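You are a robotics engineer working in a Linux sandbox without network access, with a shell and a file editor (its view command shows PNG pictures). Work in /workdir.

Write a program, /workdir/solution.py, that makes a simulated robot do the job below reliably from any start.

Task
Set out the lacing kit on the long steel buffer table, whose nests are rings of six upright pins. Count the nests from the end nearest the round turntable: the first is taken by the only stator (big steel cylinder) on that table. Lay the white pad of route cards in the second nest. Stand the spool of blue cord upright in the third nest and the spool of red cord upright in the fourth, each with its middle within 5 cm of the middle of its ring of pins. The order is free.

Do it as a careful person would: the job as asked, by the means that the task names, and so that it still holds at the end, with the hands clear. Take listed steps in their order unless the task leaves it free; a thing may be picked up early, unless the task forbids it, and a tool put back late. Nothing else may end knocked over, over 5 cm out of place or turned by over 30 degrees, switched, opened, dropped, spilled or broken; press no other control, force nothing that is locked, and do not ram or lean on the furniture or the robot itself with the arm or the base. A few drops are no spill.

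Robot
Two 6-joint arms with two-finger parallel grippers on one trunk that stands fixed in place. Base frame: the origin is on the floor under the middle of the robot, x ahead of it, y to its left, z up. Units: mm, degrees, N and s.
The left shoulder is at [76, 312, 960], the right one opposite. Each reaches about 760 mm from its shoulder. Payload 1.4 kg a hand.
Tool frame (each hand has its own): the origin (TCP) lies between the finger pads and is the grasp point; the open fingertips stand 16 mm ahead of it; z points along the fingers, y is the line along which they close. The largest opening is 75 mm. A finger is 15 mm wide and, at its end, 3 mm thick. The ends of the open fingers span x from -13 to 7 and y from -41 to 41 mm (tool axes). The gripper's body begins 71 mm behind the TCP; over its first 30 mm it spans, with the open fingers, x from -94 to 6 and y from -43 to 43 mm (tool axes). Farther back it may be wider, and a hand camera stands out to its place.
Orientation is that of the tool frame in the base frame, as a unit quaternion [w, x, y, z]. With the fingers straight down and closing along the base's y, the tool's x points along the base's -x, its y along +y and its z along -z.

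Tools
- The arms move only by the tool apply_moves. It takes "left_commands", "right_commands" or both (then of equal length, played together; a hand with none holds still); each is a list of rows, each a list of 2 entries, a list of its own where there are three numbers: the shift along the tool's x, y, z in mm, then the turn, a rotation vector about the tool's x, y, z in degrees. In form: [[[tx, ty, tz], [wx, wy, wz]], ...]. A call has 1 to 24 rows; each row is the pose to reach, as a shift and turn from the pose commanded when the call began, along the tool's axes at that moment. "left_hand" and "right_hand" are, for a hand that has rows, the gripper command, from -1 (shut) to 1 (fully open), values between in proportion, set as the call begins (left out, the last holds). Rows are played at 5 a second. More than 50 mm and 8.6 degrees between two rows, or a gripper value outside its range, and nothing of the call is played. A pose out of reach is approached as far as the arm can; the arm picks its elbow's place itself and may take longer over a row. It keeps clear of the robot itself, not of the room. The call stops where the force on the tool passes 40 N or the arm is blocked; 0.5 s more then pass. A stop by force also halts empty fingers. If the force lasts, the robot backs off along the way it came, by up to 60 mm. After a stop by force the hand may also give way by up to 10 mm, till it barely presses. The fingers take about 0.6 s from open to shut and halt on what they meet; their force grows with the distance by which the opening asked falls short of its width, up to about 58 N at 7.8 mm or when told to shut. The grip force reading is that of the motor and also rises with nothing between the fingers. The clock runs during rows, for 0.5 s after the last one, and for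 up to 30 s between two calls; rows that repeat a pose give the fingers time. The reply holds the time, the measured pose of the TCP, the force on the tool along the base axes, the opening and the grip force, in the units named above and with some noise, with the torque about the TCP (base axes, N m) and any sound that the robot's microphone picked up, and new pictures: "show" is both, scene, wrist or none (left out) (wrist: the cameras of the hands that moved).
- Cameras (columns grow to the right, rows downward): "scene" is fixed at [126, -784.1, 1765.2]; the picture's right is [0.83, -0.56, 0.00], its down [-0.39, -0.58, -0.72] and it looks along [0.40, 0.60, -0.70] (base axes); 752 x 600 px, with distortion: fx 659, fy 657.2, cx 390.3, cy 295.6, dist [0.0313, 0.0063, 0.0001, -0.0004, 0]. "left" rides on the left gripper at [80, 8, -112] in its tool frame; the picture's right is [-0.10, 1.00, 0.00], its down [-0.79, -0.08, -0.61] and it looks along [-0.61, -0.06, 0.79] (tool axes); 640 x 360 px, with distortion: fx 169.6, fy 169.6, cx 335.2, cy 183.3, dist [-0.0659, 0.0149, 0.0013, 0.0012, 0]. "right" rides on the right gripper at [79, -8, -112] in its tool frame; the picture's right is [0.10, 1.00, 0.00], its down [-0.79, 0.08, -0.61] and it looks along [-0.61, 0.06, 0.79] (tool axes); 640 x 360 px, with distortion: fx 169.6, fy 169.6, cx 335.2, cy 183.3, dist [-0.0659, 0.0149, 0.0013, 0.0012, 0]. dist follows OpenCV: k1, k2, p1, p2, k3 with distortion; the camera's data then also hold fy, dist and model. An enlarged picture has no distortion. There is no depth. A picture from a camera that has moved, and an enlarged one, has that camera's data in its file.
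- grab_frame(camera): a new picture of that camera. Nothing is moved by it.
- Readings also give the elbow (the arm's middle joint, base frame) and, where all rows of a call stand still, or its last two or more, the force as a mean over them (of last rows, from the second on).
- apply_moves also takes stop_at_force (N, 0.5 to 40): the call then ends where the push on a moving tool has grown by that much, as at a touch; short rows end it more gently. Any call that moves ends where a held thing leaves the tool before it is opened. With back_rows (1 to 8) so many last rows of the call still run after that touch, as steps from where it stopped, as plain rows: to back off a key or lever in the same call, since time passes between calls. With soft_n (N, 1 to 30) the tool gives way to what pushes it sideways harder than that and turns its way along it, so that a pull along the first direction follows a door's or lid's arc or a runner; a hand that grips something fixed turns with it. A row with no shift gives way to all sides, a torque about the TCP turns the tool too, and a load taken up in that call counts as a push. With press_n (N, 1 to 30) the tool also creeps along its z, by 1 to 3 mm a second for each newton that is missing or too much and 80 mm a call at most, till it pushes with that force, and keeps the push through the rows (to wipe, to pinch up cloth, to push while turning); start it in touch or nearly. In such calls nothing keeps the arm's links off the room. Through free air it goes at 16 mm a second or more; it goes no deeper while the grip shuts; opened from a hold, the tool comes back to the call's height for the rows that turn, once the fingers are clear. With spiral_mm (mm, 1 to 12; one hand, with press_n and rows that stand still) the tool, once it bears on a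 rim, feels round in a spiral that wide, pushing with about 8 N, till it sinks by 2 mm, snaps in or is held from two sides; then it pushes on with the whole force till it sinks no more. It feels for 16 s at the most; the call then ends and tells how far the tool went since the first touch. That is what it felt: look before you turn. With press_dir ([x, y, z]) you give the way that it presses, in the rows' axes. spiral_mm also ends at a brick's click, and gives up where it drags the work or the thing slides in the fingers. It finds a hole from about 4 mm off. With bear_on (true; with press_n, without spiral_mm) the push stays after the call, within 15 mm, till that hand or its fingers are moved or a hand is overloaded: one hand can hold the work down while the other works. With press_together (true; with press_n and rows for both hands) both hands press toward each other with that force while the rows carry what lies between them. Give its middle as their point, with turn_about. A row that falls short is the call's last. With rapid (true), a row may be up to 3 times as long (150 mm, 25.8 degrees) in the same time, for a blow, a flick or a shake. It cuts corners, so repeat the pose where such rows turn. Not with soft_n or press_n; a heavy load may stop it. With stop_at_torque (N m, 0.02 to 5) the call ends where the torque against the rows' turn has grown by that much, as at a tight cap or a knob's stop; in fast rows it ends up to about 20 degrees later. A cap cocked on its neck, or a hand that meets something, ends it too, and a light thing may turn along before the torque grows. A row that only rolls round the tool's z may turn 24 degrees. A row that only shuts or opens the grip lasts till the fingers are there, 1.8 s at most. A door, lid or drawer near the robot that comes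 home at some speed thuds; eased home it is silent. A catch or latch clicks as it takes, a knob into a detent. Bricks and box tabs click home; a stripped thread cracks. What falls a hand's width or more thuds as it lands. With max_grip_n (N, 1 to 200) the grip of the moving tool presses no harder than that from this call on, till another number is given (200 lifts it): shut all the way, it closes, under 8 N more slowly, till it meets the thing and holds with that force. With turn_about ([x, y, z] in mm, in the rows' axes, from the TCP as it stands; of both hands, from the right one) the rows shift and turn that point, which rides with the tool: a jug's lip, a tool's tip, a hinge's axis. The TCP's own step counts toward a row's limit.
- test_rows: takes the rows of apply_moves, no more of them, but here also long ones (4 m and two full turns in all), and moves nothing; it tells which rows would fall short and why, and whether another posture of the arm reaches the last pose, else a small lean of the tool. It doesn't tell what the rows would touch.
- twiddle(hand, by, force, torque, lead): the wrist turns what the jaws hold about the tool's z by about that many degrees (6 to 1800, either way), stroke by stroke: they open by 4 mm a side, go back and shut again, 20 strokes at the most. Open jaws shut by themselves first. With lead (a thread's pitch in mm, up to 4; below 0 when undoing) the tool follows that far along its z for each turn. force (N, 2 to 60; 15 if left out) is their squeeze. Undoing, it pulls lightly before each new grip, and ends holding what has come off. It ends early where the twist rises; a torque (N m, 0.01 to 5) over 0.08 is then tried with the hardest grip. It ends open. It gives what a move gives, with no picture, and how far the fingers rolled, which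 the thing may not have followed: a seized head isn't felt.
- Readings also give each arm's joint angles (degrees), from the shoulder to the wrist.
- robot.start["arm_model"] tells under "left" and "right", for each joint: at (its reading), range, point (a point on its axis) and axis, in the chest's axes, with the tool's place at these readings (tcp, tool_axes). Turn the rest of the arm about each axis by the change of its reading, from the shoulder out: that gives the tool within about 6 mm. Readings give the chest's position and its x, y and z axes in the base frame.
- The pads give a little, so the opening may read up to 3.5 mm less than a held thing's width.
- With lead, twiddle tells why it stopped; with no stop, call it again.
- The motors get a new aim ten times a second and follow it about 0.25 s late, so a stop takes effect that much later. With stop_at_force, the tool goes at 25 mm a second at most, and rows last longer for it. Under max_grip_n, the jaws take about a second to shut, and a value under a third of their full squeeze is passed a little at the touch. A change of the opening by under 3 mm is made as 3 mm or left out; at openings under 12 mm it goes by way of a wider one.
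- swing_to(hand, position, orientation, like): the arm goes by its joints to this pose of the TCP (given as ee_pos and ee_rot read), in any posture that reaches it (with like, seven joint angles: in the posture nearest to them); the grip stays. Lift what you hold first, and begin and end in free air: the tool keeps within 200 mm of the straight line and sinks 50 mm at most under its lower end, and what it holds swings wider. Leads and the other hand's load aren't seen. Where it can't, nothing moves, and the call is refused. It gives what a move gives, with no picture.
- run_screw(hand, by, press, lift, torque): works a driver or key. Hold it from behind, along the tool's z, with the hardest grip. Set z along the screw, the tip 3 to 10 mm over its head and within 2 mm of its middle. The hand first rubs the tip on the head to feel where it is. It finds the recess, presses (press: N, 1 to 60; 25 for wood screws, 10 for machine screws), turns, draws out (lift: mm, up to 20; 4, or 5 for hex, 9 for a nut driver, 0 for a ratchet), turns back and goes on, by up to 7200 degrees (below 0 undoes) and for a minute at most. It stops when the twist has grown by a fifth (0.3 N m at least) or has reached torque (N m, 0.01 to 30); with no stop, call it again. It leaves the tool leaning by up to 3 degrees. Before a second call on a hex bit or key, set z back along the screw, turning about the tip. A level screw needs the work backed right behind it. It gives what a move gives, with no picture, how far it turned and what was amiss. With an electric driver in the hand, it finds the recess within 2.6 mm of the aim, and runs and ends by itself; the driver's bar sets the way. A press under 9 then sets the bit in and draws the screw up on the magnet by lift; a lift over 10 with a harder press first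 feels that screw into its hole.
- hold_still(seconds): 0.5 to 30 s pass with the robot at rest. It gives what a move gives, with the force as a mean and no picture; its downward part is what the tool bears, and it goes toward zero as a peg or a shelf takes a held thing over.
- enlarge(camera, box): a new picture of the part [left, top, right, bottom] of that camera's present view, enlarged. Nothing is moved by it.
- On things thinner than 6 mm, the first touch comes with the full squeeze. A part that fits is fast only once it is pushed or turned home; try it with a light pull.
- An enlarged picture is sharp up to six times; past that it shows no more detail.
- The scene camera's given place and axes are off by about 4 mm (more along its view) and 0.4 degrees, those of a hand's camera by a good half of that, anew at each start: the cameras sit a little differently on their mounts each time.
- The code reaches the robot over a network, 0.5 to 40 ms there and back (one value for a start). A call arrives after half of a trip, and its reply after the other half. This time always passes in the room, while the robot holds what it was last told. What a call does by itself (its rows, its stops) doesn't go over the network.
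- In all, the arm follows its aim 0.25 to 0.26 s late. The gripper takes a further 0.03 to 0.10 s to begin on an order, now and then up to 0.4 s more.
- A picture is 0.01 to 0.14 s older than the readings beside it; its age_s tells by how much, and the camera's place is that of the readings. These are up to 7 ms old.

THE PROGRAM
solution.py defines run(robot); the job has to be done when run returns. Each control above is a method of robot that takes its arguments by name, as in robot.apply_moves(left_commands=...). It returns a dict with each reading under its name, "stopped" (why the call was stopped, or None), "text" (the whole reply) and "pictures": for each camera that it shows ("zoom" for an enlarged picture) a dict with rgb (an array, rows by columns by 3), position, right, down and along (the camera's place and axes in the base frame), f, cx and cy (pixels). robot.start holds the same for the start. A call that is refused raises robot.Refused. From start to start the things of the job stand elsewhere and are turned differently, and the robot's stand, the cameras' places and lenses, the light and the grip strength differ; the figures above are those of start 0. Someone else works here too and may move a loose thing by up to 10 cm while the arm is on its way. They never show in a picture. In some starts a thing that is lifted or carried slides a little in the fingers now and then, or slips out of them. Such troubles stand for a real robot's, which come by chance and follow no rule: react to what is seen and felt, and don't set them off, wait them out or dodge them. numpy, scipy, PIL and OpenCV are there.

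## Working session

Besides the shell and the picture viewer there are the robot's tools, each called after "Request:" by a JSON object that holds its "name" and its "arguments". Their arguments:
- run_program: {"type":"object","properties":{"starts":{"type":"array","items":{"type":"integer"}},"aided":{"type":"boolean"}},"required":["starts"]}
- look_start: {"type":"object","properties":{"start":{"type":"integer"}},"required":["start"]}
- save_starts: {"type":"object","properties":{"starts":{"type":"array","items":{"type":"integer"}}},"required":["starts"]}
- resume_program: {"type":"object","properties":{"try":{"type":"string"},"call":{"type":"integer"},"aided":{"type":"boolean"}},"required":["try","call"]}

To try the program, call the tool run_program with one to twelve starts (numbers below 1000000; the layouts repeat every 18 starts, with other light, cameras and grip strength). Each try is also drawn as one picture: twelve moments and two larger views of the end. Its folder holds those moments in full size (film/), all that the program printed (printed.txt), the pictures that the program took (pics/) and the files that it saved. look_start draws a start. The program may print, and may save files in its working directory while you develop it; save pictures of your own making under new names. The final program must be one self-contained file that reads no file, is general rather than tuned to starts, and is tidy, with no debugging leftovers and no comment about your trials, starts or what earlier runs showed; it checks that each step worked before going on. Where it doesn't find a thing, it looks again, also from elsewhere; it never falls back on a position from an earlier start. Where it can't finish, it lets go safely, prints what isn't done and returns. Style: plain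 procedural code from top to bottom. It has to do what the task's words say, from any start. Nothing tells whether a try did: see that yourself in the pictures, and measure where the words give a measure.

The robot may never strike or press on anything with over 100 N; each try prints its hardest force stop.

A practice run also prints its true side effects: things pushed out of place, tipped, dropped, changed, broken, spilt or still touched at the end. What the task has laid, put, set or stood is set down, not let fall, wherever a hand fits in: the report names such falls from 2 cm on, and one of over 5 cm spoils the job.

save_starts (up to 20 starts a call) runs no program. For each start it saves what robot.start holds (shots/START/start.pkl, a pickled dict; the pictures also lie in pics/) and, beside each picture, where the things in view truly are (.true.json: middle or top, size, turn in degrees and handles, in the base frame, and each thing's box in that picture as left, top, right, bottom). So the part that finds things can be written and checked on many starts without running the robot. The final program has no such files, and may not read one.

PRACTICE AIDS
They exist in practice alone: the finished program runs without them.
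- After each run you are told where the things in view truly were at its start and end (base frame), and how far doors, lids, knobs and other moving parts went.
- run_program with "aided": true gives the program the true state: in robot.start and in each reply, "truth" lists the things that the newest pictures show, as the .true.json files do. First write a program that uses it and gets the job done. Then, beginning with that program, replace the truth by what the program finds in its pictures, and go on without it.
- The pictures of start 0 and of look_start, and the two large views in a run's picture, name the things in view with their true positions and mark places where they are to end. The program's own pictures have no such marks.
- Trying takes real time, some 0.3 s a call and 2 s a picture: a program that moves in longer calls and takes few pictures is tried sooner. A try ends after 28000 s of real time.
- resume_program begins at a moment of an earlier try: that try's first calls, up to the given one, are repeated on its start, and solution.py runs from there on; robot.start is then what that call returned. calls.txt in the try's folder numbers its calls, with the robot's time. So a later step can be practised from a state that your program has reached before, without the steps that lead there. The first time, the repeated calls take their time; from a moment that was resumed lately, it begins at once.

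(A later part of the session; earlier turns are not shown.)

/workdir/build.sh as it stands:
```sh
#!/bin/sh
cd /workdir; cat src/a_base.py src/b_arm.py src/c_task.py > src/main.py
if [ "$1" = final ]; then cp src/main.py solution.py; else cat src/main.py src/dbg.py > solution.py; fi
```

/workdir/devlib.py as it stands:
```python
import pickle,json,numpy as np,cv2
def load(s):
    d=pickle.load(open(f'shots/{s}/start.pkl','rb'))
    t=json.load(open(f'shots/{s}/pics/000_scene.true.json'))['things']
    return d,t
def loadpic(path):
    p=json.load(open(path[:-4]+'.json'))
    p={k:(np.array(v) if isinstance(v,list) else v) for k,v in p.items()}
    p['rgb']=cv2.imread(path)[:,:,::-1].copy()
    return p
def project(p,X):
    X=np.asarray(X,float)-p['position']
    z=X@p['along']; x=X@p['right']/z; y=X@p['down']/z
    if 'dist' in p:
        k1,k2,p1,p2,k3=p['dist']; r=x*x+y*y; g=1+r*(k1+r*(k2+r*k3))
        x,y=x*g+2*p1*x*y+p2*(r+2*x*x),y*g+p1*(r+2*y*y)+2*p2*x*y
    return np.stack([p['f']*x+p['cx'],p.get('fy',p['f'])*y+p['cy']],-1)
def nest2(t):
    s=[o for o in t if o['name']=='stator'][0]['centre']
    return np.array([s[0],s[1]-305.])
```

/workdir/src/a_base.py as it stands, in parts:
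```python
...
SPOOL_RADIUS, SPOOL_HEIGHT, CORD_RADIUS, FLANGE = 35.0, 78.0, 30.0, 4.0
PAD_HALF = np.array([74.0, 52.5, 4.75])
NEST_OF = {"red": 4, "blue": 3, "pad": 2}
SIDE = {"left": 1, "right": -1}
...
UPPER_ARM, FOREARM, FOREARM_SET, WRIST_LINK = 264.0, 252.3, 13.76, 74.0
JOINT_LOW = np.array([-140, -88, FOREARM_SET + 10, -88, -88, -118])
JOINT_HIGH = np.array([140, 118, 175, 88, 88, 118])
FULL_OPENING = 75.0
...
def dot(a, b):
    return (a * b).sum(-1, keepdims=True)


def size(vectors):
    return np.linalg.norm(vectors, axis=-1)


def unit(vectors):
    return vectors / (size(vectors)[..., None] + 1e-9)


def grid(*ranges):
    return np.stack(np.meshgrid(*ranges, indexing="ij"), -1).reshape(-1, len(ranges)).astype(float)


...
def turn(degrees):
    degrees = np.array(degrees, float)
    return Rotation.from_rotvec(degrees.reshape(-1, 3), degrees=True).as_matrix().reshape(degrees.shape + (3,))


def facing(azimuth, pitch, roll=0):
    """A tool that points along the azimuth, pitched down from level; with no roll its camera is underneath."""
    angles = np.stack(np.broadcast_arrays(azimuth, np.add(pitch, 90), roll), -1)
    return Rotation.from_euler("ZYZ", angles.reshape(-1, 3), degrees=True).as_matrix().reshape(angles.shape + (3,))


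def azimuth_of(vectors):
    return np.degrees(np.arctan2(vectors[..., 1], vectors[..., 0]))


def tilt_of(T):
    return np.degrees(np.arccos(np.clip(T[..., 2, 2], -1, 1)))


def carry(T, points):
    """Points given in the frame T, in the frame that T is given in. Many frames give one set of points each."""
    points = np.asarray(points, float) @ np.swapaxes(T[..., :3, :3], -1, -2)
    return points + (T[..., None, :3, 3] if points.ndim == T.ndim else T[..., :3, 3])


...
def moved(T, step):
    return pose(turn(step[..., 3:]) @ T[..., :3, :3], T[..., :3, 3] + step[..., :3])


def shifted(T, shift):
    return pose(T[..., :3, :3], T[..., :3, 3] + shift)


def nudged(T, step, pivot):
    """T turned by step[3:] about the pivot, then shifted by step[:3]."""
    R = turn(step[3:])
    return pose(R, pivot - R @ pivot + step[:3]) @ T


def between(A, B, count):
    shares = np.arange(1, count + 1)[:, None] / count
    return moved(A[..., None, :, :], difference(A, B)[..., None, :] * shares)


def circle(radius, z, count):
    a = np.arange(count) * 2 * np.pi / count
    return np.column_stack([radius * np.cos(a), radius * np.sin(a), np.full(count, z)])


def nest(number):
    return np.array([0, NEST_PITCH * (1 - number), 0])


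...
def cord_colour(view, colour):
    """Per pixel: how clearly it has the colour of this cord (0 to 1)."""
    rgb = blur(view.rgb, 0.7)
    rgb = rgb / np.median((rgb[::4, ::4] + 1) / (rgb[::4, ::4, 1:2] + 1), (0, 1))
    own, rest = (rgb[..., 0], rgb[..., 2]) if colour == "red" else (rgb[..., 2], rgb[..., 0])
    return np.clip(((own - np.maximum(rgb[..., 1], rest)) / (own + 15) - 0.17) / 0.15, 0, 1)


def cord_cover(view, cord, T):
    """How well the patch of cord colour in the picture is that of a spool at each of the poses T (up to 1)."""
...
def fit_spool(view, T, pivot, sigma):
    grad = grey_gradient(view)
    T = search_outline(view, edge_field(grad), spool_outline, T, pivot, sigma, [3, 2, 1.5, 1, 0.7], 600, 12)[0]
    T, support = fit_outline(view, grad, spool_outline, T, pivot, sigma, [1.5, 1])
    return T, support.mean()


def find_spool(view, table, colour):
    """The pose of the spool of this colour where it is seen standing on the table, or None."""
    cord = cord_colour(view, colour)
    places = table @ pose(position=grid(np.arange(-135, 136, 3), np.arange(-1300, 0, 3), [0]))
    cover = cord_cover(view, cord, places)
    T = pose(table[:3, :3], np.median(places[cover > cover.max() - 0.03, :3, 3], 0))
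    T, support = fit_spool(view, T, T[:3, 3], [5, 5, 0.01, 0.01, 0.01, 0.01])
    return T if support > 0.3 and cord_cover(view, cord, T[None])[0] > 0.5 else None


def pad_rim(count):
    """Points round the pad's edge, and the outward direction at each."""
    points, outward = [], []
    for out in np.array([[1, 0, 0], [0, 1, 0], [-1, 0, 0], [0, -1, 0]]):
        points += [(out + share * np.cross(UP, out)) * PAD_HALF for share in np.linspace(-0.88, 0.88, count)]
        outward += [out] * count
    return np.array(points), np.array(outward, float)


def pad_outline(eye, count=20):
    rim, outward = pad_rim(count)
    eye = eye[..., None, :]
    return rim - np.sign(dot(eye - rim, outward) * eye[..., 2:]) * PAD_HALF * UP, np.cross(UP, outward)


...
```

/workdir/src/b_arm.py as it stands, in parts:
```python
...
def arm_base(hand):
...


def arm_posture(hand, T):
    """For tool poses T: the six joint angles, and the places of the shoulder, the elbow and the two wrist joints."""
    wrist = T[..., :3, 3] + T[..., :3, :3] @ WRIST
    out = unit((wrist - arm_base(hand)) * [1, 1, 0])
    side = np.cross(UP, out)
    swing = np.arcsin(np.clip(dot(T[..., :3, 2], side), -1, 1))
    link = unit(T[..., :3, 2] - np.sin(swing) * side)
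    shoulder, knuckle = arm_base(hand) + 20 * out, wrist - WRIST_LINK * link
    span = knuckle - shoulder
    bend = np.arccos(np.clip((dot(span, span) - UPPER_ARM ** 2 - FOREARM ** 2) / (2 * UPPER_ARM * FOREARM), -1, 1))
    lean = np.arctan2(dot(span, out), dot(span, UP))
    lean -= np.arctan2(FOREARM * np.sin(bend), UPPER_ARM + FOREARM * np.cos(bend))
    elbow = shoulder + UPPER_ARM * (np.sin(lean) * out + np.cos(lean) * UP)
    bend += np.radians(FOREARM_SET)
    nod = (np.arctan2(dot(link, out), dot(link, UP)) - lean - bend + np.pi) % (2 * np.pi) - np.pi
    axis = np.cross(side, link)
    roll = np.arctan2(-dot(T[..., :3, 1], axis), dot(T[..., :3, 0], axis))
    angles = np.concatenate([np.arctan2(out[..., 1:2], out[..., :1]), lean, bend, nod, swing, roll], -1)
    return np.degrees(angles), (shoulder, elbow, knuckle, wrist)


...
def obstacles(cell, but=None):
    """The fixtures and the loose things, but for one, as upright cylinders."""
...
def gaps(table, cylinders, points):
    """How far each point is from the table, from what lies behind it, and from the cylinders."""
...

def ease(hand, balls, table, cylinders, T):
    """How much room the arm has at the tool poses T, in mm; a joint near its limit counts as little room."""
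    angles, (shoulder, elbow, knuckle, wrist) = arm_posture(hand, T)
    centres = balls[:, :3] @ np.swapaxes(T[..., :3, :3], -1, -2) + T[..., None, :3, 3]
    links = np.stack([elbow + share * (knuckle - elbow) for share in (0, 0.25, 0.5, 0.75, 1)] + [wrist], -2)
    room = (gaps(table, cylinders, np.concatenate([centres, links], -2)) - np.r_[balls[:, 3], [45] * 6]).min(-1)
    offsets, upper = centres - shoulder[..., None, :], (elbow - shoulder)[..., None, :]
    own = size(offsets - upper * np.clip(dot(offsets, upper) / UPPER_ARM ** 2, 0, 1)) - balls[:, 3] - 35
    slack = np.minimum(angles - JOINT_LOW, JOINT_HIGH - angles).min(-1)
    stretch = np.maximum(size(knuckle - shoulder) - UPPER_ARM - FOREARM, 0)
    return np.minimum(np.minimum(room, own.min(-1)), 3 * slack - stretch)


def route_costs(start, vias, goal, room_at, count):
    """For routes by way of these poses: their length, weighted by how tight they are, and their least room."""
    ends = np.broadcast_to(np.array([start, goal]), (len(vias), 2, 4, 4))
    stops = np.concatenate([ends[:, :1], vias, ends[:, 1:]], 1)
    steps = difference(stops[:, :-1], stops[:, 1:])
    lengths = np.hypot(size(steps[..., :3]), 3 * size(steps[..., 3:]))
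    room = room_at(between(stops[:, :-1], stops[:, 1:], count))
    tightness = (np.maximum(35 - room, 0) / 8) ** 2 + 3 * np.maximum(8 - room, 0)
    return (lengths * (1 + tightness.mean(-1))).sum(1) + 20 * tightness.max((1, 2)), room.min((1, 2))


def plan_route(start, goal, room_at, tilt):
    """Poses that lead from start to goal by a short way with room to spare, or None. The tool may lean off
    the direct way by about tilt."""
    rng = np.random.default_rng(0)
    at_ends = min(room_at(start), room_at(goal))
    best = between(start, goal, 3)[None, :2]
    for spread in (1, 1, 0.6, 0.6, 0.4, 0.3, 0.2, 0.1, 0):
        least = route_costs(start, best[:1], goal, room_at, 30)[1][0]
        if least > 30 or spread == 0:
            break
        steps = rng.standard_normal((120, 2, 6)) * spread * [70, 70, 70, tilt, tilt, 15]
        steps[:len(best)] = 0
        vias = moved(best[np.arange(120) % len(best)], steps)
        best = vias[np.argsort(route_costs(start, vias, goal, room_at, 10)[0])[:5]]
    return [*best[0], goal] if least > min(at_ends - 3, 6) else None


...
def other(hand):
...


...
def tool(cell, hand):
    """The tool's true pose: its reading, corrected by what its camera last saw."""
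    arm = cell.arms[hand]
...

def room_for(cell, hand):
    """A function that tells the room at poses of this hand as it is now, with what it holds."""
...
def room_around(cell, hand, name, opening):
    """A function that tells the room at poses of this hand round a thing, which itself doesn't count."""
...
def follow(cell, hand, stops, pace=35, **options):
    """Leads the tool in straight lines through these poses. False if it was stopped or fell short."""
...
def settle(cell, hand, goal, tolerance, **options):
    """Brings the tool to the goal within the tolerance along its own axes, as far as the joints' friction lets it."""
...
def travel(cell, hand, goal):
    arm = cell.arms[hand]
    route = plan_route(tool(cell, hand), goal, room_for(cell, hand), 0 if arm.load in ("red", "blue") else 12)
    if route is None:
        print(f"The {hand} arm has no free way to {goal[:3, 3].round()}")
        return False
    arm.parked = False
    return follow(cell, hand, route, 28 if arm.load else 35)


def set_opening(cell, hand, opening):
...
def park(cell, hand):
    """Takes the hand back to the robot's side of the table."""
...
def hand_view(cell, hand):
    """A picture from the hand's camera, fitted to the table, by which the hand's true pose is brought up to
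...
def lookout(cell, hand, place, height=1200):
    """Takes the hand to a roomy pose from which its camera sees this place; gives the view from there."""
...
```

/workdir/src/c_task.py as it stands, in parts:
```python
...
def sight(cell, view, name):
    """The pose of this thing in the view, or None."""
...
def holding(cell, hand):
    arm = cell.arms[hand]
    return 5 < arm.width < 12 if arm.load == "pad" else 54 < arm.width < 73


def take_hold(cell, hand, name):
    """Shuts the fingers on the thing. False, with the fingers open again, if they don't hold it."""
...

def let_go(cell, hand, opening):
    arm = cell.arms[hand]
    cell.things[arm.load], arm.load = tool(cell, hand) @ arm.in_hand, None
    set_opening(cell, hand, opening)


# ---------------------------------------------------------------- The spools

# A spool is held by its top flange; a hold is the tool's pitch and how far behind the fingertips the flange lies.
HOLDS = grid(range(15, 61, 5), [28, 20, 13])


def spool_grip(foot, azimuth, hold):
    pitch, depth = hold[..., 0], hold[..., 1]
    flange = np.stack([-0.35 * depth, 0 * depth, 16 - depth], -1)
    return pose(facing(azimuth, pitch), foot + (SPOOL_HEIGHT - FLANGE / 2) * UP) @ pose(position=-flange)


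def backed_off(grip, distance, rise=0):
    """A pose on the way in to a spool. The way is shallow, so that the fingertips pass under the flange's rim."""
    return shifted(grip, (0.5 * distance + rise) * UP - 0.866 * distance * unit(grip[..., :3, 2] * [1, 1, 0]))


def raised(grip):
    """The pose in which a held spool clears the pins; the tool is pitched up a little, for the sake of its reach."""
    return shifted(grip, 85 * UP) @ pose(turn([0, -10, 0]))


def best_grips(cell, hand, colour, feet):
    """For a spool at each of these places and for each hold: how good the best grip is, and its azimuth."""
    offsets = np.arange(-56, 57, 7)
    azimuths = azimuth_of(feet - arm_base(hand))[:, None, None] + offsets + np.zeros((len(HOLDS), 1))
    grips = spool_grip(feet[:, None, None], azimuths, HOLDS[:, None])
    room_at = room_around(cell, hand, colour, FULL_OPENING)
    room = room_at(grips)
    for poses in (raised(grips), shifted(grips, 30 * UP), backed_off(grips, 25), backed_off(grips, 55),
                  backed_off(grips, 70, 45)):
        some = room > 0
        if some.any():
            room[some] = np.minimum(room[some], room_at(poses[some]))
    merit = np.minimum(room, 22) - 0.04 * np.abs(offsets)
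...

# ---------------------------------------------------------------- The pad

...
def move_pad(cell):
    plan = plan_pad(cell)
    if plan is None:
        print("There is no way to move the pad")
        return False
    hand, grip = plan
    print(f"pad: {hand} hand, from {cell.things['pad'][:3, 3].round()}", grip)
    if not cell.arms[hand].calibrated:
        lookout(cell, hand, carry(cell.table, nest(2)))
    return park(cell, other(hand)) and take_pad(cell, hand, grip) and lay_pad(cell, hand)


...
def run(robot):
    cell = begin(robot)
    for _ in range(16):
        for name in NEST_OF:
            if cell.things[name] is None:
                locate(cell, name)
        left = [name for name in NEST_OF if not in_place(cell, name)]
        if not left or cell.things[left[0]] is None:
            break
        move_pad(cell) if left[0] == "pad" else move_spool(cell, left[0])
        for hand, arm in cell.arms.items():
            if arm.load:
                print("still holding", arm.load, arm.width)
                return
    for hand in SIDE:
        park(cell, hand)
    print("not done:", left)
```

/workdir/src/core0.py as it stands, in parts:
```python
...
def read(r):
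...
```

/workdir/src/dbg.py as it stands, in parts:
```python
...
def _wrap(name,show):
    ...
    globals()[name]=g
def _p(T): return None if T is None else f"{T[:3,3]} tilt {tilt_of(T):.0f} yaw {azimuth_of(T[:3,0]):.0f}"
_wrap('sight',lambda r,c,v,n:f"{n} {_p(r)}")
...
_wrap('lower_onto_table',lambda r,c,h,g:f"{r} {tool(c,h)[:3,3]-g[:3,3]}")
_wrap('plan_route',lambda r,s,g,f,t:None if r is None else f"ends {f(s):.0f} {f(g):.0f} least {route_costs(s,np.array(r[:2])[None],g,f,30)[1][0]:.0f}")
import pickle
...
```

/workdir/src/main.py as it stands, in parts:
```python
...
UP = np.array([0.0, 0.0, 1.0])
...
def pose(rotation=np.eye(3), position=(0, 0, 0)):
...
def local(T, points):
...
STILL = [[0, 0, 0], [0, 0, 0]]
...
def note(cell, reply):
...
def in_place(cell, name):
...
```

View /workdir/pics/m.png

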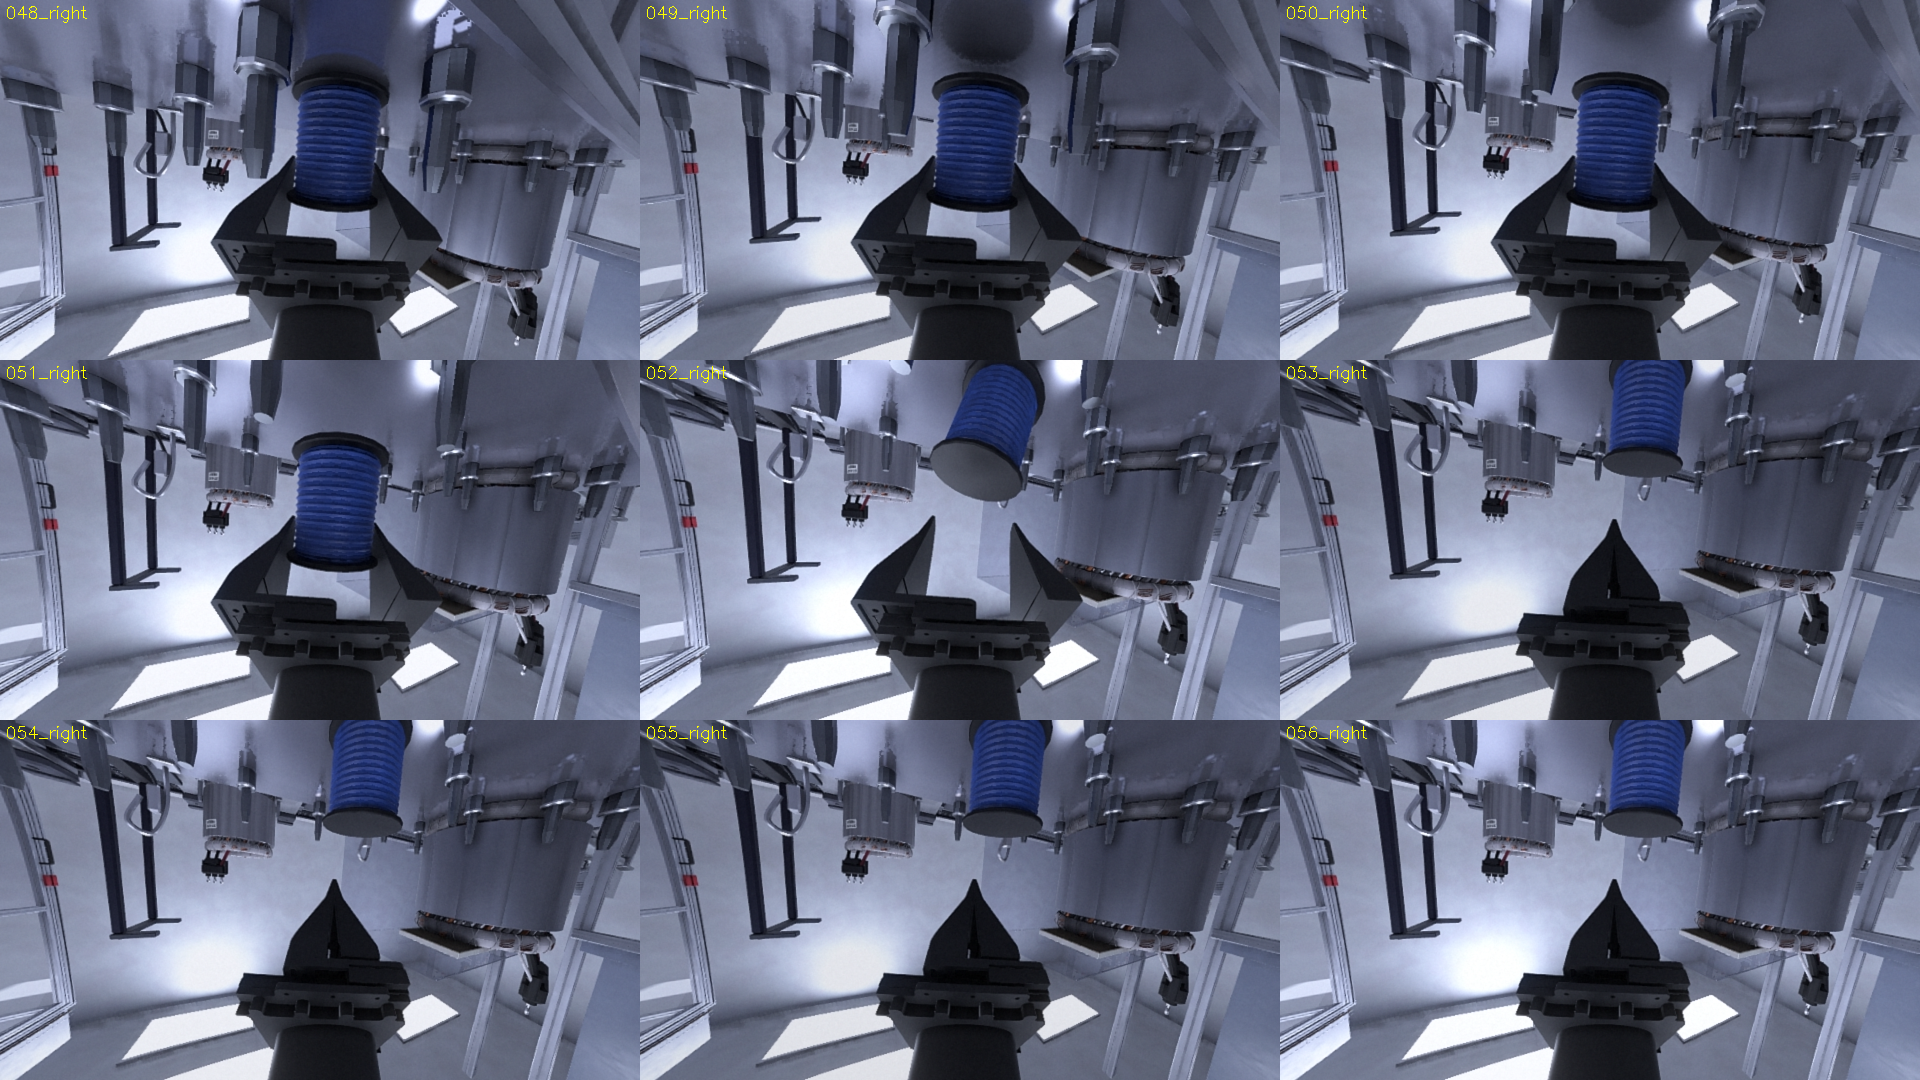

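```bash
cd /workdir; cat > src/e4.py <<'E'

np.set_printoptions(suppress=True,precision=1,linewidth=200)
def run(robot):
    def rep(r,tag):
        w,x,y,z=r['right_ee_rot'];T=pose(Rotation.from_quat([x,y,z,w]).as_matrix(),r['right_ee_pos'])
        print(tag,r['time_s'],r['stopped'],'w',r['right_gripper_width'],'gf',r['right_grip_force'],'F',r['right_contact_force'],T[:3,3],end='')
        for o in r.get('truth',[]):
            if 'spool' in o['name'] and o['centre'][1]>0: print('  ',o['centre'],o['tilt'], local(T,o['centre']),end='')
        print()
        return T
    T=rep(robot.start,'start')
    if LOWER:
        T=rep(robot.apply_moves(right_commands=[[(T[:3,:3].T@LOWER).tolist(),[0,0,0]]]*2,show='wrist'),'low')
    T=rep(robot.apply_moves(right_commands=[STILL],right_hand=-1,max_grip_n=GRIP,show='wrist'),'shut')
    d=T[:3,:3].T@(15*UP)
    T=rep(robot.apply_moves(right_commands=[[(d*k).tolist(),[0,0,0]] for k in range(1,7)],show='wrist'),'up')
    for i in range(3):
        rep(robot.apply_moves(right_commands=[STILL]*2,show='wrist'),'still')
E
(cat src/main.py src/e4.py; echo "LOWER=None;GRIP=15") > solution.py
```

```text
(no output)
```

Request:
{"name": "resume_program", "arguments": {"try": "009_start5", "call": 36, "aided": true}}

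```text
start 5: the program ran to its end; ended at 63 s after 5 calls; force stops 0; side effects: spool tipped; spool was dropped, not set down; lacing cord spool was let fall 5 cm into its place; picture: runs/011_start5/film.png
truly, at the start (base frame, mm): lacing cord spool middle [482.0, -224.0, 1039.0], turned -110.0 degrees; buffer table fourth nest top [532.0, -500.0, 1000.0], turned 90.0 degrees; lacing cord spool middle [480.0, 93.0, 1039.0], turned -116.0 degrees; buffer table third nest top [532.0, -195.0, 1000.0], turned 90.0 degrees; pad of route cards middle [530.0, 350.0, 1210.0], turned 90.0 degrees; buffer table second nest top [532.0, 110.0, 1000.0], turned 90.0 degrees; stator middle [532.0, 415.0, 1152.0], turned 78.0 degrees; lacing cord spool middle [532.0, -714.0, 1039.0], turned 90.0 degrees
truly, at the end (base frame, mm): lacing cord spool middle [537.0, -502.0, 1039.0], turned -156.0 degrees; lacing cord spool middle [574.0, 148.0, 1035.0], turned -54.0 degrees; buffer table third nest top [532.0, -195.0, 1000.0], turned 90.0 degrees; pad of route cards middle [530.0, 350.0, 1210.0], turned 90.0 degrees; buffer table second nest top [532.0, 110.0, 1000.0], turned 90.0 degrees; stator middle [532.0, 415.0, 1152.0], turned 78.0 degrees
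start 55.0 None w 75.1 gf 0.0 F [-8.8, -8.9, -4.6] [ 492.7   89.  1049.4]   [480.0, 93.0, 1039.0] 0 [14.9  7.4 -2.8]
shut 56.3 None w 67.3 gf 14.8 F [1.5, 3.0, 3.0] [ 494.1   89.8 1050.3]   [481.0, 93.0, 1039.0] 0 [16.   6.7 -2.9]
up 59.9 stopped in row 6 (right hand): the held thing left the tool; the commanded pose is now the measured one w 37.7 gf 0.1 F [4.6, 5.2, 2.9] [ 496.8   92.3 1114.3]   [574.0, 148.0, 1035.0] 90 [ 16.1  19.8 121.2]
still 61.0 None w 19.6 gf 0.1 F [4.8, 5.4, 3.3] [ 496.5   93.8 1112.6]   [574.0, 148.0, 1035.0] 90 [ 14.7  18.3 120.1]
still 62.0 None w 0.0 gf 14.9 F [-1.9, -3.1, -0.2] [ 495.7   91.3 1122. ]   [574.0, 148.0, 1035.0] 90 [ 23.4  19.1 126.5]
still 62.9 None w 0.0 gf 16.1 F [-1.6, -1.2, -0.5] [ 495.7   91.2 1122.2]   [574.0, 148.0, 1035.0] 90 [ 23.9  19.2 126.6]
```

```bash
cd /workdir; cp -r src src_bak1; python - <<'E'
s=open('src/a_base.py').read()
a=s.index("def find_spool(");b=s.index("def pad_rim(")
s=s[:a]+'''def find_spool(view, table, colour):
    """The pose of the spool of this colour where it is seen on the table, upright or on its side, or None."""
    cord = cord_colour(view, colour)
    places = table @ pose(position=grid(np.arange(-135, 136, 3), np.arange(-1300, 0, 3), [0]))
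    cover = cord_cover(view, cord, places)
    if cover.max() < 0.1:
        return None
    foot = np.median(places[cover > cover.max() - 0.03, :3, 3], 0)
    fits = [fit_spool(view, pose(position=foot), foot, [5, 5, 0.01, 0.01, 0.01, 0.01])]

    middles = foot + grid(range(-70, 71, 5), range(-70, 71, 5), [SPOOL_RADIUS])
    guesses = []
    for offset in range(-90, 91, 15):
        places = pose(facing(azimuth_of(view.eye - foot) + offset, 0), middles) @ pose(position=-SPOOL_MIDDLE)
        cover = cord_cover(view, cord, places)
        guesses.append((cover.max(), places[cover.argmax()]))
    for _, T in sorted(guesses, key=lambda guess: -guess[0])[:3]:
        fits.append(fit_spool(view, T, carry(T, SPOOL_MIDDLE), [5, 5, 0.01, 0.01, 0.01, 10]))
    covers = cord_cover(view, cord, np.array([T for T, _ in fits]))
    (T, support), cover = max(zip(fits, covers), key=lambda entry: entry[0][1] + 0.5 * entry[1])
    return T if support > 0.3 and cover > 0.5 else None


'''+s[b:]
s=s.replace("PAD_HALF = np","SPOOL_MIDDLE = UP * SPOOL_HEIGHT / 2\nPAD_HALF = np",1)
s=s.replace('''def between(A, B, count):''','''def swing(a, b):
    """The least turn that takes the direction a to the direction b."""
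    return np.degrees(np.arccos(np.clip(dot(a, b), -1, 1))) * unit(np.cross(a, b))


def between(A, B, count):''')
open('src/a_base.py','w').write(s)

s=open('src/b_arm.py').read()
s=s.replace("swing = np.arcsin","aside = np.arcsin").replace("np.sin(swing) * side","np.sin(aside) * side").replace("nod, swing, roll","nod, aside, roll")
a=s.index("def ease(");b=s.index("def route_costs(")
s=s[:a]+'''def ease(hand, balls, table, cylinders, T):
    """How much room the arm has at the tool poses T, in mm; a joint near its limit counts as little room."""
    angles, joints = arm_posture(hand, T)
    slack = np.minimum(angles - JOINT_LOW, JOINT_HIGH - angles).min(-1)
    room = np.array(3 * slack - np.maximum(size(joints[2] - joints[0]) - UPPER_ARM - FOREARM, 0))
    reached = room > 0
    if reached.any():
        shoulder, elbow, knuckle, wrist = (joint[reached][:, None] for joint in joints)
        centres = carry(T[reached], balls[None, :, :3])
        links = elbow + np.linspace(0, 1, 5)[:, None] * (knuckle - elbow)
        free = gaps(table, cylinders, np.hstack([centres, links, wrist])) - np.r_[balls[:, 3], [45] * 6]
        offsets, upper = centres - shoulder, elbow - shoulder
        own = size(offsets - upper * np.clip(dot(offsets, upper) / UPPER_ARM ** 2, 0, 1)) - balls[:, 3] - 35
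        room[reached] = np.minimum(room[reached], np.minimum(free.min(1), own.min(1)))
    return room


'''+s[b:]
s=s.replace('''def plan_route(start, goal, room_at, tilt):
    """Poses that lead from start to goal by a short way with room to spare, or None. The tool may lean off
    the direct way by about tilt."""''','''def plan_route(start, goal, room_at):
    """Poses that lead from start to goal by a short way with room to spare, or None."""''')
s=s.replace("[70, 70, 70, tilt, tilt, 15]","[70, 70, 70, 10, 10, 15]")
s=s.replace(''', room_for(cell, hand), 0 if arm.load in ("red", "blue") else 12)''',", room_for(cell, hand))")
open('src/b_arm.py','w').write(s)

s=open('src/c_task.py').read()
a=s.index("def let_go(");b=s.index("# ---------------------------------------------------------------- The pad")
s=s[:a]+'''def let_go(cell, hand, opening):
    """Opens the fingers. Where the thing is then has to be seen anew."""
    arm = cell.arms[hand]
    cell.things[arm.load], arm.load = None, None
    set_opening(cell, hand, opening)


# ---------------------------------------------------------------- The spools

# A spool is held by its top flange. A hold is the tool's pitch against the flange, and how far behind the
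# fingertips the flange's middle lies. Set down at another pitch, the spool is left to rock onto its foot.
HOLDS = grid(range(-35, 76, 5), [28, 20, 13])
HOLD_CHANGE = np.abs(HOLDS[:, None] - HOLDS)
TILT_COST = np.where((HOLD_CHANGE[..., 0] <= 25) & (HOLD_CHANGE[..., 1] == 0), 0.8 * HOLD_CHANGE[..., 0], np.inf)


def other_end(spool):
    return spool @ pose(turn([180, 0, 0]), SPOOL_HEIGHT * UP)


def backed_off(grip, axis, distance, rise=0):
    """A pose on the way in to a spool. The way is shallow, so that the fingertips pass under the flange's rim."""
    inward = unit(grip[..., :3, 2] - dot(grip[..., :3, 2], axis) * axis)
    return shifted(grip, distance * (0.5 * axis - 0.866 * inward) + rise * UP)


def raised(grip):
    """The pose in which a held spool clears the pins; the tool is pitched up a little, for the sake of its reach."""
    return shifted(pose(turn(10 * unit(np.cross(grip[..., :3, 2], UP))) @ grip[..., :3, :3], grip[..., :3, 3]), 85 * UP)


def best_grips(cell, hand, colour, spools):
    """For a spool at each of these poses and for each hold: how good the best grip is, and that grip."""
    offsets = np.arange(-56, 57, 7)
    inward = unit((spools[:, :3, 3] - arm_base(hand)) * [1, 1, 0]) - 3 * UP
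    azimuths = azimuth_of((inward[:, None] @ spools[:, :3, :3])[:, None]) + offsets
    pitch, depth = HOLDS[:, :1], HOLDS[:, 1:]
    from_flange = pose(position=np.stack([0.35 * depth, 0 * depth, depth - 16], -1))
    grips = spools[:, None, None] @ pose(facing(azimuths, pitch), (SPOOL_HEIGHT - FLANGE / 2) * UP) @ from_flange
    axes = np.broadcast_to(spools[:, None, None, :3, 2], grips.shape[:-2] + (3,))
    room_at = room_around(cell, hand, colour, FULL_OPENING)
    room = room_at(grips)
    some = room > 0
    near, axes = grips[some], axes[some]
    room[some] = np.minimum(room[some], room_at(np.stack([
        raised(near), shifted(near, 30 * UP), backed_off(near, axes, 25), backed_off(near, axes, 55),
        backed_off(near, axes, 70, 45)])).min(0)) if some.any() else 0
    merit = np.minimum(room, 22) - 0.04 * np.abs(offsets) - 0.12 * np.abs(pitch - 48) - 0.45 * (28 - depth)
    merit[room < 3] = -np.inf
    return merit.max(-1), np.take_along_axis(grips, merit.argmax(-1)[..., None, None, None], 2)[:, :, 0]


def free_spots(cell, colour, spots):
    """Poses of a spool that stands clear of all else at those of the spots, given in the table's frame."""
    feet = carry(cell.table, spots)
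    free = gaps(shifted(cell.table, -100 * UP), obstacles(cell, colour), feet + 10 * UP) > SPOOL_RADIUS + 14
    return pose(position=feet[free])


def best_pair(hand, spools, takes, spots, stands, worth):
    """The best way for this hand from one of the spool's poses to one of the spots, each of which has its worth."""
    take_merit, stand_merit = takes[0].max(0), np.minimum(stands[0], worth)
    merit = np.minimum(take_merit[:, None], stand_merit[:, None]) + 0.1 * stand_merit[:, None] - TILT_COST
    spot, hold, stance = np.unravel_index(merit.argmax(), merit.shape)
    end = takes[0][:, hold].argmax()
    return SimpleNamespace(merit=merit.max(), hand=hand, spool=spools[end], grip=takes[1][end, hold],
                           foot=spots[spot, :3, 3], stance=stands[1][spot, stance])


def plan_spool(cell, colour):
    """Which hand takes the spool and how, and where and how it sets it down: in its nest or, where that can't
    be done well in one go, at a spot from which it can be taken on. None if there is no way."""
    spool, middle = cell.things[colour], nest(NEST_OF[colour])
    spools = np.array([spool, other_end(spool)])
    goals = free_spots(cell, colour, middle + np.vstack([[0, 0, 0], circle(12, 0, 6), circle(24, 0, 8)]))
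    if len(goals) == 0:
        return None
    off_middle = 0.25 * size(goals[:, :3, 3] - carry(cell.table, middle))[:, None]
    takes = {hand: best_grips(cell, hand, colour, spools) for hand in SIDE}
    ends = {hand: best_grips(cell, hand, colour, goals) for hand in SIDE}
    plans = [best_pair(hand, spools, takes[hand], goals, (ends[hand][0] - off_middle, ends[hand][1]), np.inf)
             for hand in SIDE]
    between_arms = local(cell.table, [0, 0, 0])[1] + np.arange(-130, 131, 20)
    spots = free_spots(cell, colour, grid(np.arange(-80, 61, 20), between_arms, [0]))
    if max(plan.merit for plan in plans) < 12 and len(spots):
        stops = {hand: best_grips(cell, hand, colour, spots) for hand in SIDE}
        onward = np.max([np.minimum(stops[hand][0], ends[hand][0].max(0)) for hand in SIDE], (0, 2))[:, None]
        for hand in SIDE:
            plans.append(best_pair(hand, spools, takes[hand], spots, stops[hand], onward))
            plans[-1].merit -= 7
    plan = max(plans, key=lambda plan: plan.merit)
    return plan if np.isfinite(plan.merit) else None


def grip_as_seen(cell, colour, plan):
    """The planned grip on the spool where it is now seen. None if that is far from where it was."""
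    seen = cell.things[colour] = sight(cell, hand_view(cell, plan.hand), colour)
    if seen is None:
        return None
    if seen[:3, 2] @ plan.spool[:3, 2] < 0:
        seen = cell.things[colour] = other_end(seen)
    step = np.r_[carry(seen, SPOOL_MIDDLE) - carry(plan.spool, SPOOL_MIDDLE), swing(plan.spool[:3, 2], seen[:3, 2])]
    if size(step[:3]) > 14 or size(step[3:]) > 10:
        return None
    return nudged(plan.grip, step, carry(plan.spool, SPOOL_MIDDLE))


def close_in(cell, colour, plan):
    """Brings the open fingers round the spool, looking at each step. False if that fails or the spool has moved."""
    hand, axis = plan.hand, plan.spool[:3, 2]
    for back in (55, 25, 0):
        grip = grip_as_seen(cell, colour, plan)
        if grip is None:
            print(f"The {colour} spool isn't where it was")
            return False
        aside = grip[:3, 1] * dot(grip[:3, 1], grip[:3, 3] - tool(cell, hand)[:3, 3])
        lined_up = back > 0 or settle(cell, hand, shifted(tool(cell, hand), aside), [99, 0.8, 99])
        goal = backed_off(grip, axis, back)
        if not (lined_up and follow(cell, hand, [goal], 15) and settle(cell, hand, goal, [5, 1.2 if back else 3, 5])):
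            return False
    return True


def take_spool(cell, colour, plan):
    """Grips the spool and lifts it; the hand draws back if it gets no hold."""
    hand, axis = plan.hand, plan.spool[:3, 2]
    outside = backed_off(plan.grip, axis, 70, 45)
    set_opening(cell, hand, FULL_OPENING)
    if not travel(cell, hand, outside):
        return
    if close_in(cell, colour, plan) and take_hold(cell, hand, colour):
        T = tool(cell, hand)
        follow(cell, hand, [shifted(T, 30 * UP), raised(T)], 15)
    elif size(tool(cell, hand)[:3, 3] - outside[:3, 3]) > 20:
        follow(cell, hand, [backed_off(plan.grip, axis, 55), outside], 15)


def check_spool(cell, hand):
    """Looks how the spool sits in the hand. False if it isn't there."""
    arm = cell.arms[hand]
    view = hand_view(cell, hand)
    if view is not None:
        T = tool(cell, hand) @ arm.in_hand
        T, support = fit_spool(view, T, carry(T, SPOOL_HEIGHT * UP), [4, 4, 4, 6, 6, 6])
        print("   . held support", support, cord_cover(view, cord_colour(view, arm.load), T[None]))
        if support > 0.3:
            arm.in_hand = np.linalg.inv(tool(cell, hand)) @ T
    return holding(cell, hand)


def standing_pose(cell, hand, plan):
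    """The tool pose, turned about as planned, that stands the held spool on the table as upright as room allows."""
    in_hand = cell.arms[hand].in_hand
    righting = swing((plan.stance @ in_hand)[:3, 2], UP)
    poses = pose(turn(np.linspace(1, 0, 6)[:, None] * righting) @ plan.stance[:3, :3])
    spools = poses @ in_hand
    poses[:, :3, 3] = plan.foot - spools[:, :3, 3] + SPOOL_RADIUS * np.sin(np.radians(tilt_of(spools)))[:, None] * UP
    room = room_around(cell, hand, cell.arms[hand].load, FULL_OPENING)(poses)
    return poses[(np.minimum(room, 10) - 0.4 * tilt_of(spools) - 30 * (room < 2)).argmax()]


def lower_onto_table(cell, hand, goal):
    """Lowers what the hand holds for the last few millimetres, till it is down."""
    for depth in (2, 4, 6, 8):
        felt = not follow(cell, hand, [shifted(goal, -depth * UP)], 5, stop_at_force=15)
        height = tool(cell, hand)[2, 3] - goal[2, 3]
        if height < (5 if felt else 1.5):
            break
    return height < 10


def stand_spool(cell, colour, plan):
    """Carries the held spool to its place, stands it there and draws the hand back."""
    hand = plan.hand
    if not (travel(cell, hand, raised(plan.stance)) and check_spool(cell, hand)):
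        return
    goal = standing_pose(cell, hand, plan)
    if (follow(cell, hand, [shifted(goal, 30 * UP), shifted(goal, 15 * UP)], 20) and check_spool(cell, hand)
            and lower_onto_table(cell, hand, standing_pose(cell, hand, plan))):
        let_go(cell, hand, FULL_OPENING)
        T = tool(cell, hand)
        follow(cell, hand, [backed_off(T, UP, 55), backed_off(T, UP, 70, 45)], 15)
        cell.things[colour] = sight(cell, hand_view(cell, hand), colour)


def move_spool(cell, colour):
    plan = plan_spool(cell, colour)
    if plan is None:
        print(f"There is no way to move the {colour} spool")
        return
    hand = plan.hand
    if not cell.arms[hand].calibrated:
        cell.things[colour] = sight(cell, lookout(cell, hand, plan.spool[:3, 3]), colour)
    elif park(cell, other(hand)):
        print(f"The {hand} hand takes the {colour} spool from {plan.spool[:2, 3].round()} to {plan.foot[:2].round()}")
        take_spool(cell, colour, plan)
        for _ in range(3):
            if holding(cell, hand):
                stand_spool(cell, colour, plan)


'''+s[b:]
s=s.replace('''    return 5 < arm.width < 12 if arm.load == "pad" else 54 < arm.width < 73''','''    return arm.load is not None and (5 < arm.width < 12 if arm.load == "pad" else 54 < arm.width < 73)''')
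s=s.replace('''            if arm.load:
                print("still holding", arm.load, arm.width)
                return
''','''            if holding(cell, hand):
                print("still holding", arm.load, arm.width)
                return
            if arm.load:
                print(f"The {arm.load} has slipped out of the {hand} hand")
                let_go(cell, hand, FULL_OPENING)
''')
s=s.replace('''    print(f"pad: {hand} hand, from {cell.things['pad'][:3, 3].round()}", grip)''','''    print(f"The {hand} hand takes the pad from {cell.things['pad'][:3, 3].round()}")''')
open('src/c_task.py','w').write(s)
s=open('src/dbg.py').read()
s=s.replace("lambda r,s,g,f,t:","lambda r,s,g,f:").replace('''yaw {azimuth_of(T[:3,0]):.0f}"''','''yaw {azimuth_of(T[:3,0 if tilt_of(T)<45 else 2]):.0f}"''')
s+='''
def _g(G,S): 
    L=np.linalg.inv(S)@G;return f"p {np.degrees(np.arcsin(-L[2,2])):.0f} d {16-local(G,carry(S,76*UP))[2]:.0f} toolpitch {np.degrees(np.arcsin(-G[2,2])):.0f} az {azimuth_of(G[:3,2]):.0f}"
def _plan(r): return None if r is None else f"{r.hand} merit {r.merit:.1f} take {_g(r.grip,r.spool)} -> {r.foot[:2]} {_g(r.stance,pose(position=r.foot))}"
_wrap('plan_spool',lambda r,c,n:_plan(r))
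'''
open('src/dbg.py','w').write(s)
E
./build.sh; cat t11.py
```

```text
exec(open('src/main.py').read())
import devlib as D,time,sys
np.set_printoptions(suppress=True,precision=1,linewidth=200)
def fake(s):
    d,t=D.load(s);c=D.nest2(t)
    cell=SimpleNamespace(table=pose(position=[c[0],c[1]+305,1000]),arms={},things={})
    for hand in SIDE: cell.arms[hand]=SimpleNamespace(twist=np.eye(3),offset=np.zeros(3),load=None,parked=True)
    note(cell,d)
    sp=sorted([np.array(o['centre']) for o in t if 'spool' in o['name'] and o['centre'][1]>-600],key=lambda c:c[1])
    cell.things={'red':pose(position=sp[0]-39*UP),'blue':pose(position=sp[1]-39*UP),'pad':pose(turn(90*UP),[o for o in t if 'pad' in o['name']][0]['centre'])}
    return cell
if __name__=='__main__':
  for s in map(int,sys.argv[1:]):
    cell=fake(s);txt=''
    for col in ('red','blue'):
        for k in range(3):
            if in_place(cell,col):break
            t0=time.time();p=plan_spool(cell,col)
            if p is None: txt+=f' {col} NONE';break
            txt+=f" | {col} {p.hand[0]} {p.hold} {p.goal[:2].round()} m{p.merit:.0f} r{room_around(cell,p.hand,col,75)(spool_grip(p.foot,p.azimuth,p.hold)):.0f} pitch{np.degrees(np.arcsin(-raised(spool_grip(p.foot,p.azimuth,p.hold))[2,2])):.0f} {time.time()-t0:.1f}s"
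            cell.things[col]=pose(position=p.goal)
    print(s,txt)
    if s in (0,9,13,15,16):
        t0=time.time();h,g=plan_pad(cell);ih=np.linalg.inv(g)@cell.things['pad'];st,m=plan_laying(cell,h,ih)
        print('   pad',h,g[:3,3]-cell.things['pad'][:3,3],azimuth_of(g[:3,2]),g[2,1],room_around(cell,h,'pad',44)(g),'lay',m,tilt_of(st[1]@ih),azimuth_of(st[1][:3,2]),st[:,:3,3].tolist().__repr__()[:0],st[1][:3,3],time.time()-t0)
```

```bash
cd /workdir; export OMP_NUM_THREADS=1; cat > t11.py <<'E'
exec(open('src/main.py').read())
import devlib as D,time,sys
np.set_printoptions(suppress=True,precision=1,linewidth=200)
def _g(G,S): 
    L=np.linalg.inv(S)@G;return f"p{np.degrees(np.arcsin(-L[2,2])):.0f} d{16-local(G,carry(S,76*UP))[2]:.0f} tp{np.degrees(np.arcsin(-G[2,2])):.0f} az{azimuth_of(G[:3,2]):.0f}"
def _plan(r): return None if r is None else f"{r.hand[0]} m{r.merit:.1f} {_g(r.grip,r.spool)} -> {r.foot[:2].round()} {_g(r.stance,pose(position=r.foot))}"
def fake(s):
    d,t=D.load(s);c=D.nest2(t)
    cell=SimpleNamespace(table=pose(position=[c[0],c[1]+305,1000]),arms={},things={})
    for hand in SIDE: cell.arms[hand]=SimpleNamespace(twist=np.eye(3),offset=np.zeros(3),load=None,parked=True)
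    note(cell,d)
    sp=sorted([np.array(o['centre']) for o in t if 'spool' in o['name'] and o['centre'][1]>-600],key=lambda c:c[1])
    cell.things={'red':pose(position=sp[0]-39*UP),'blue':pose(position=sp[1]-39*UP),'pad':pose(turn(90*UP),[o for o in t if 'pad' in o['name']][0]['centre'])}
    return cell
if __name__=='__main__':
  for s in map(int,sys.argv[1:]):
    cell=fake(s);txt=''
    for col in ('red','blue'):
        for k in range(3):
            if in_place(cell,col):break
            t0=time.time();p=plan_spool(cell,col)
            if p is None: txt+=f' {col} NONE';break
            txt+=f"\n   {col} {_plan(p)} {time.time()-t0:.1f}s"
            cell.things[col]=pose(position=p.foot)
    print(s,txt)
E
python t11.py 0 1 2 3 4 5 6 7 8 > o1.txt & python t11.py 9 10 11 12 13 14 15 16 17 > o2.txt; wait; cat o1.txt o2.txt
```

```text
0 
   red r m22.6 p45 d28 tp45 az41 -> [ 532. -500.] p45 d28 tp45 az-23 1.0s
   blue l m-4.8 p20 d13 tp20 az8 -> [ 526. -185.] p20 d13 tp20 az-46 6.6s
1 
   red r m18.9 p30 d28 tp30 az49 -> [ 532. -500.] p30 d28 tp30 az-30 0.9s
   blue l m14.9 p35 d28 tp35 az-11 -> [492. 110.] p35 d28 tp35 az-24 6.4s
   blue r m20.6 p35 d28 tp35 az44 -> [ 532. -195.] p35 d28 tp35 az-29 1.7s
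2 
   red r m23.7 p50 d28 tp50 az22 -> [ 532. -500.] p50 d28 tp50 az-23 0.9s
   blue l m15.2 p40 d28 tp40 az-21 -> [512.  70.] p40 d28 tp40 az-41 6.5s
   blue r m20.6 p35 d28 tp35 az46 -> [ 532. -195.] p35 d28 tp35 az-29 1.3s
3 
   red r m23.9 p50 d28 tp50 az9 -> [ 532. -500.] p50 d28 tp50 az-23 1.1s
   blue r m12.0 p25 d20 tp25 az37 -> [ 520. -195.] p25 d20 tp25 az13 1.9s
4 
   red r m7.7 p40 d28 tp40 az-5 -> [ 532. -500.] p40 d28 tp40 az-30 1.2s
   blue l m15.2 p40 d28 tp40 az-21 -> [512.  70.] p40 d28 tp40 az-41 6.9s
   blue r m20.6 p35 d28 tp35 az46 -> [ 532. -195.] p35 d28 tp35 az-29 1.7s
5 
   red r m21.7 p45 d28 tp45 az31 -> [ 532. -500.] p45 d28 tp45 az-23 1.0s
   blue r m20.0 p30 d28 tp30 az15 -> [ 532. -195.] p30 d28 tp30 az-29 1.8s
6 
   red r m21.5 p45 d28 tp45 az12 -> [ 532. -500.] p45 d28 tp45 az-23 0.9s
   blue l m15.2 p40 d28 tp40 az-11 -> [512.  70.] p40 d28 tp40 az-41 6.4s
   blue r m20.6 p35 d28 tp35 az46 -> [ 532. -195.] p35 d28 tp35 az-29 1.8s
7 
   red r m23.5 p45 d28 tp45 az22 -> [ 532. -500.] p45 d28 tp45 az-23 0.9s
   blue r m16.7 p30 d28 tp30 az53 -> [ 532. -195.] p30 d28 tp30 az-29 1.5s
8 
   red r m10.9 p30 d28 tp30 az18 -> [ 532. -500.] p30 d28 tp30 az-30 1.8s
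   blue l m15.2 p40 d28 tp40 az-29 -> [512.  70.] p40 d28 tp40 az-41 6.1s
   blue r m20.6 p35 d28 tp35 az46 -> [ 532. -195.] p35 d28 tp35 az-29 1.7s
9 
   red r m23.4 p50 d28 tp50 az-5 -> [ 482. -500.] p50 d28 tp50 az-25 1.4s
   blue r m20.6 p35 d28 tp35 az34 -> [ 482. -195.] p35 d28 tp35 az-28 2.0s
10 
   red r m23.9 p50 d28 tp50 az11 -> [ 532. -500.] p50 d28 tp50 az-23 0.7s
   blue r m13.6 p30 d20 tp30 az48 -> [ 532. -195.] p30 d20 tp30 az-29 1.6s
11 
   red r m23.4 p50 d28 tp50 az-7 -> [ 482. -500.] p50 d28 tp50 az-25 1.3s
   blue l m16.1 p45 d28 tp45 az-15 -> [462.  90.] p45 d28 tp45 az-28 7.5s
   blue r m21.7 p40 d28 tp40 az44 -> [ 482. -195.] p40 d28 tp40 az14 2.0s
12 
   red r m22.0 p40 d28 tp40 az-8 -> [ 532. -500.] p40 d28 tp40 az-30 0.9s
   blue l m15.2 p40 d28 tp40 az-19 -> [512.  70.] p40 d28 tp40 az-41 6.5s
   blue r m20.6 p35 d28 tp35 az46 -> [ 532. -195.] p35 d28 tp35 az-29 1.3s
13 
   red r m1.7 p20 d13 tp20 az-8 -> [ 608. -500.] p20 d13 tp20 az-20 0.5s
   blue l m6.1 p25 d20 tp25 az-34 -> [572. 130.] p25 d20 tp25 az-18 3.3s
   blue r m8.2 p20 d13 tp20 az40 -> [ 632. -195.] p25 d13 tp25 az-25 3.3s
14 
   red r m23.9 p50 d28 tp50 az13 -> [ 532. -500.] p50 d28 tp50 az-23 1.1s
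   blue l m-4.4 p25 d28 tp25 az-48 -> [492. 110.] p25 d28 tp25 az-17 6.2s
   blue r m20.6 p35 d28 tp35 az44 -> [ 532. -195.] p35 d28 tp35 az-29 1.8s
15 
   red r m23.9 p50 d28 tp50 az6 -> [ 482. -550.] p50 d28 tp50 az-31 1.0s
   blue r m23.5 p45 d28 tp45 az37 -> [ 482. -245.] p45 d28 tp45 az14 1.6s
16 
   red r m23.6 p50 d28 tp50 az29 -> [ 532. -400.] p50 d28 tp50 az-19 1.4s
   blue l m18.2 p30 d28 tp30 az-15 -> [532. -95.] p30 d28 tp30 az-33 1.5s
17 
   red r m21.9 p45 d28 tp45 az40 -> [ 532. -500.] p45 d28 tp45 az-23 0.9s
   blue l m15.2 p40 d28 tp40 az-40 -> [512.  70.] p40 d28 tp40 az-41 6.7s
   blue r m20.6 p35 d28 tp35 az46 -> [ 532. -195.] p35 d28 tp35 az-29 1.5s
```

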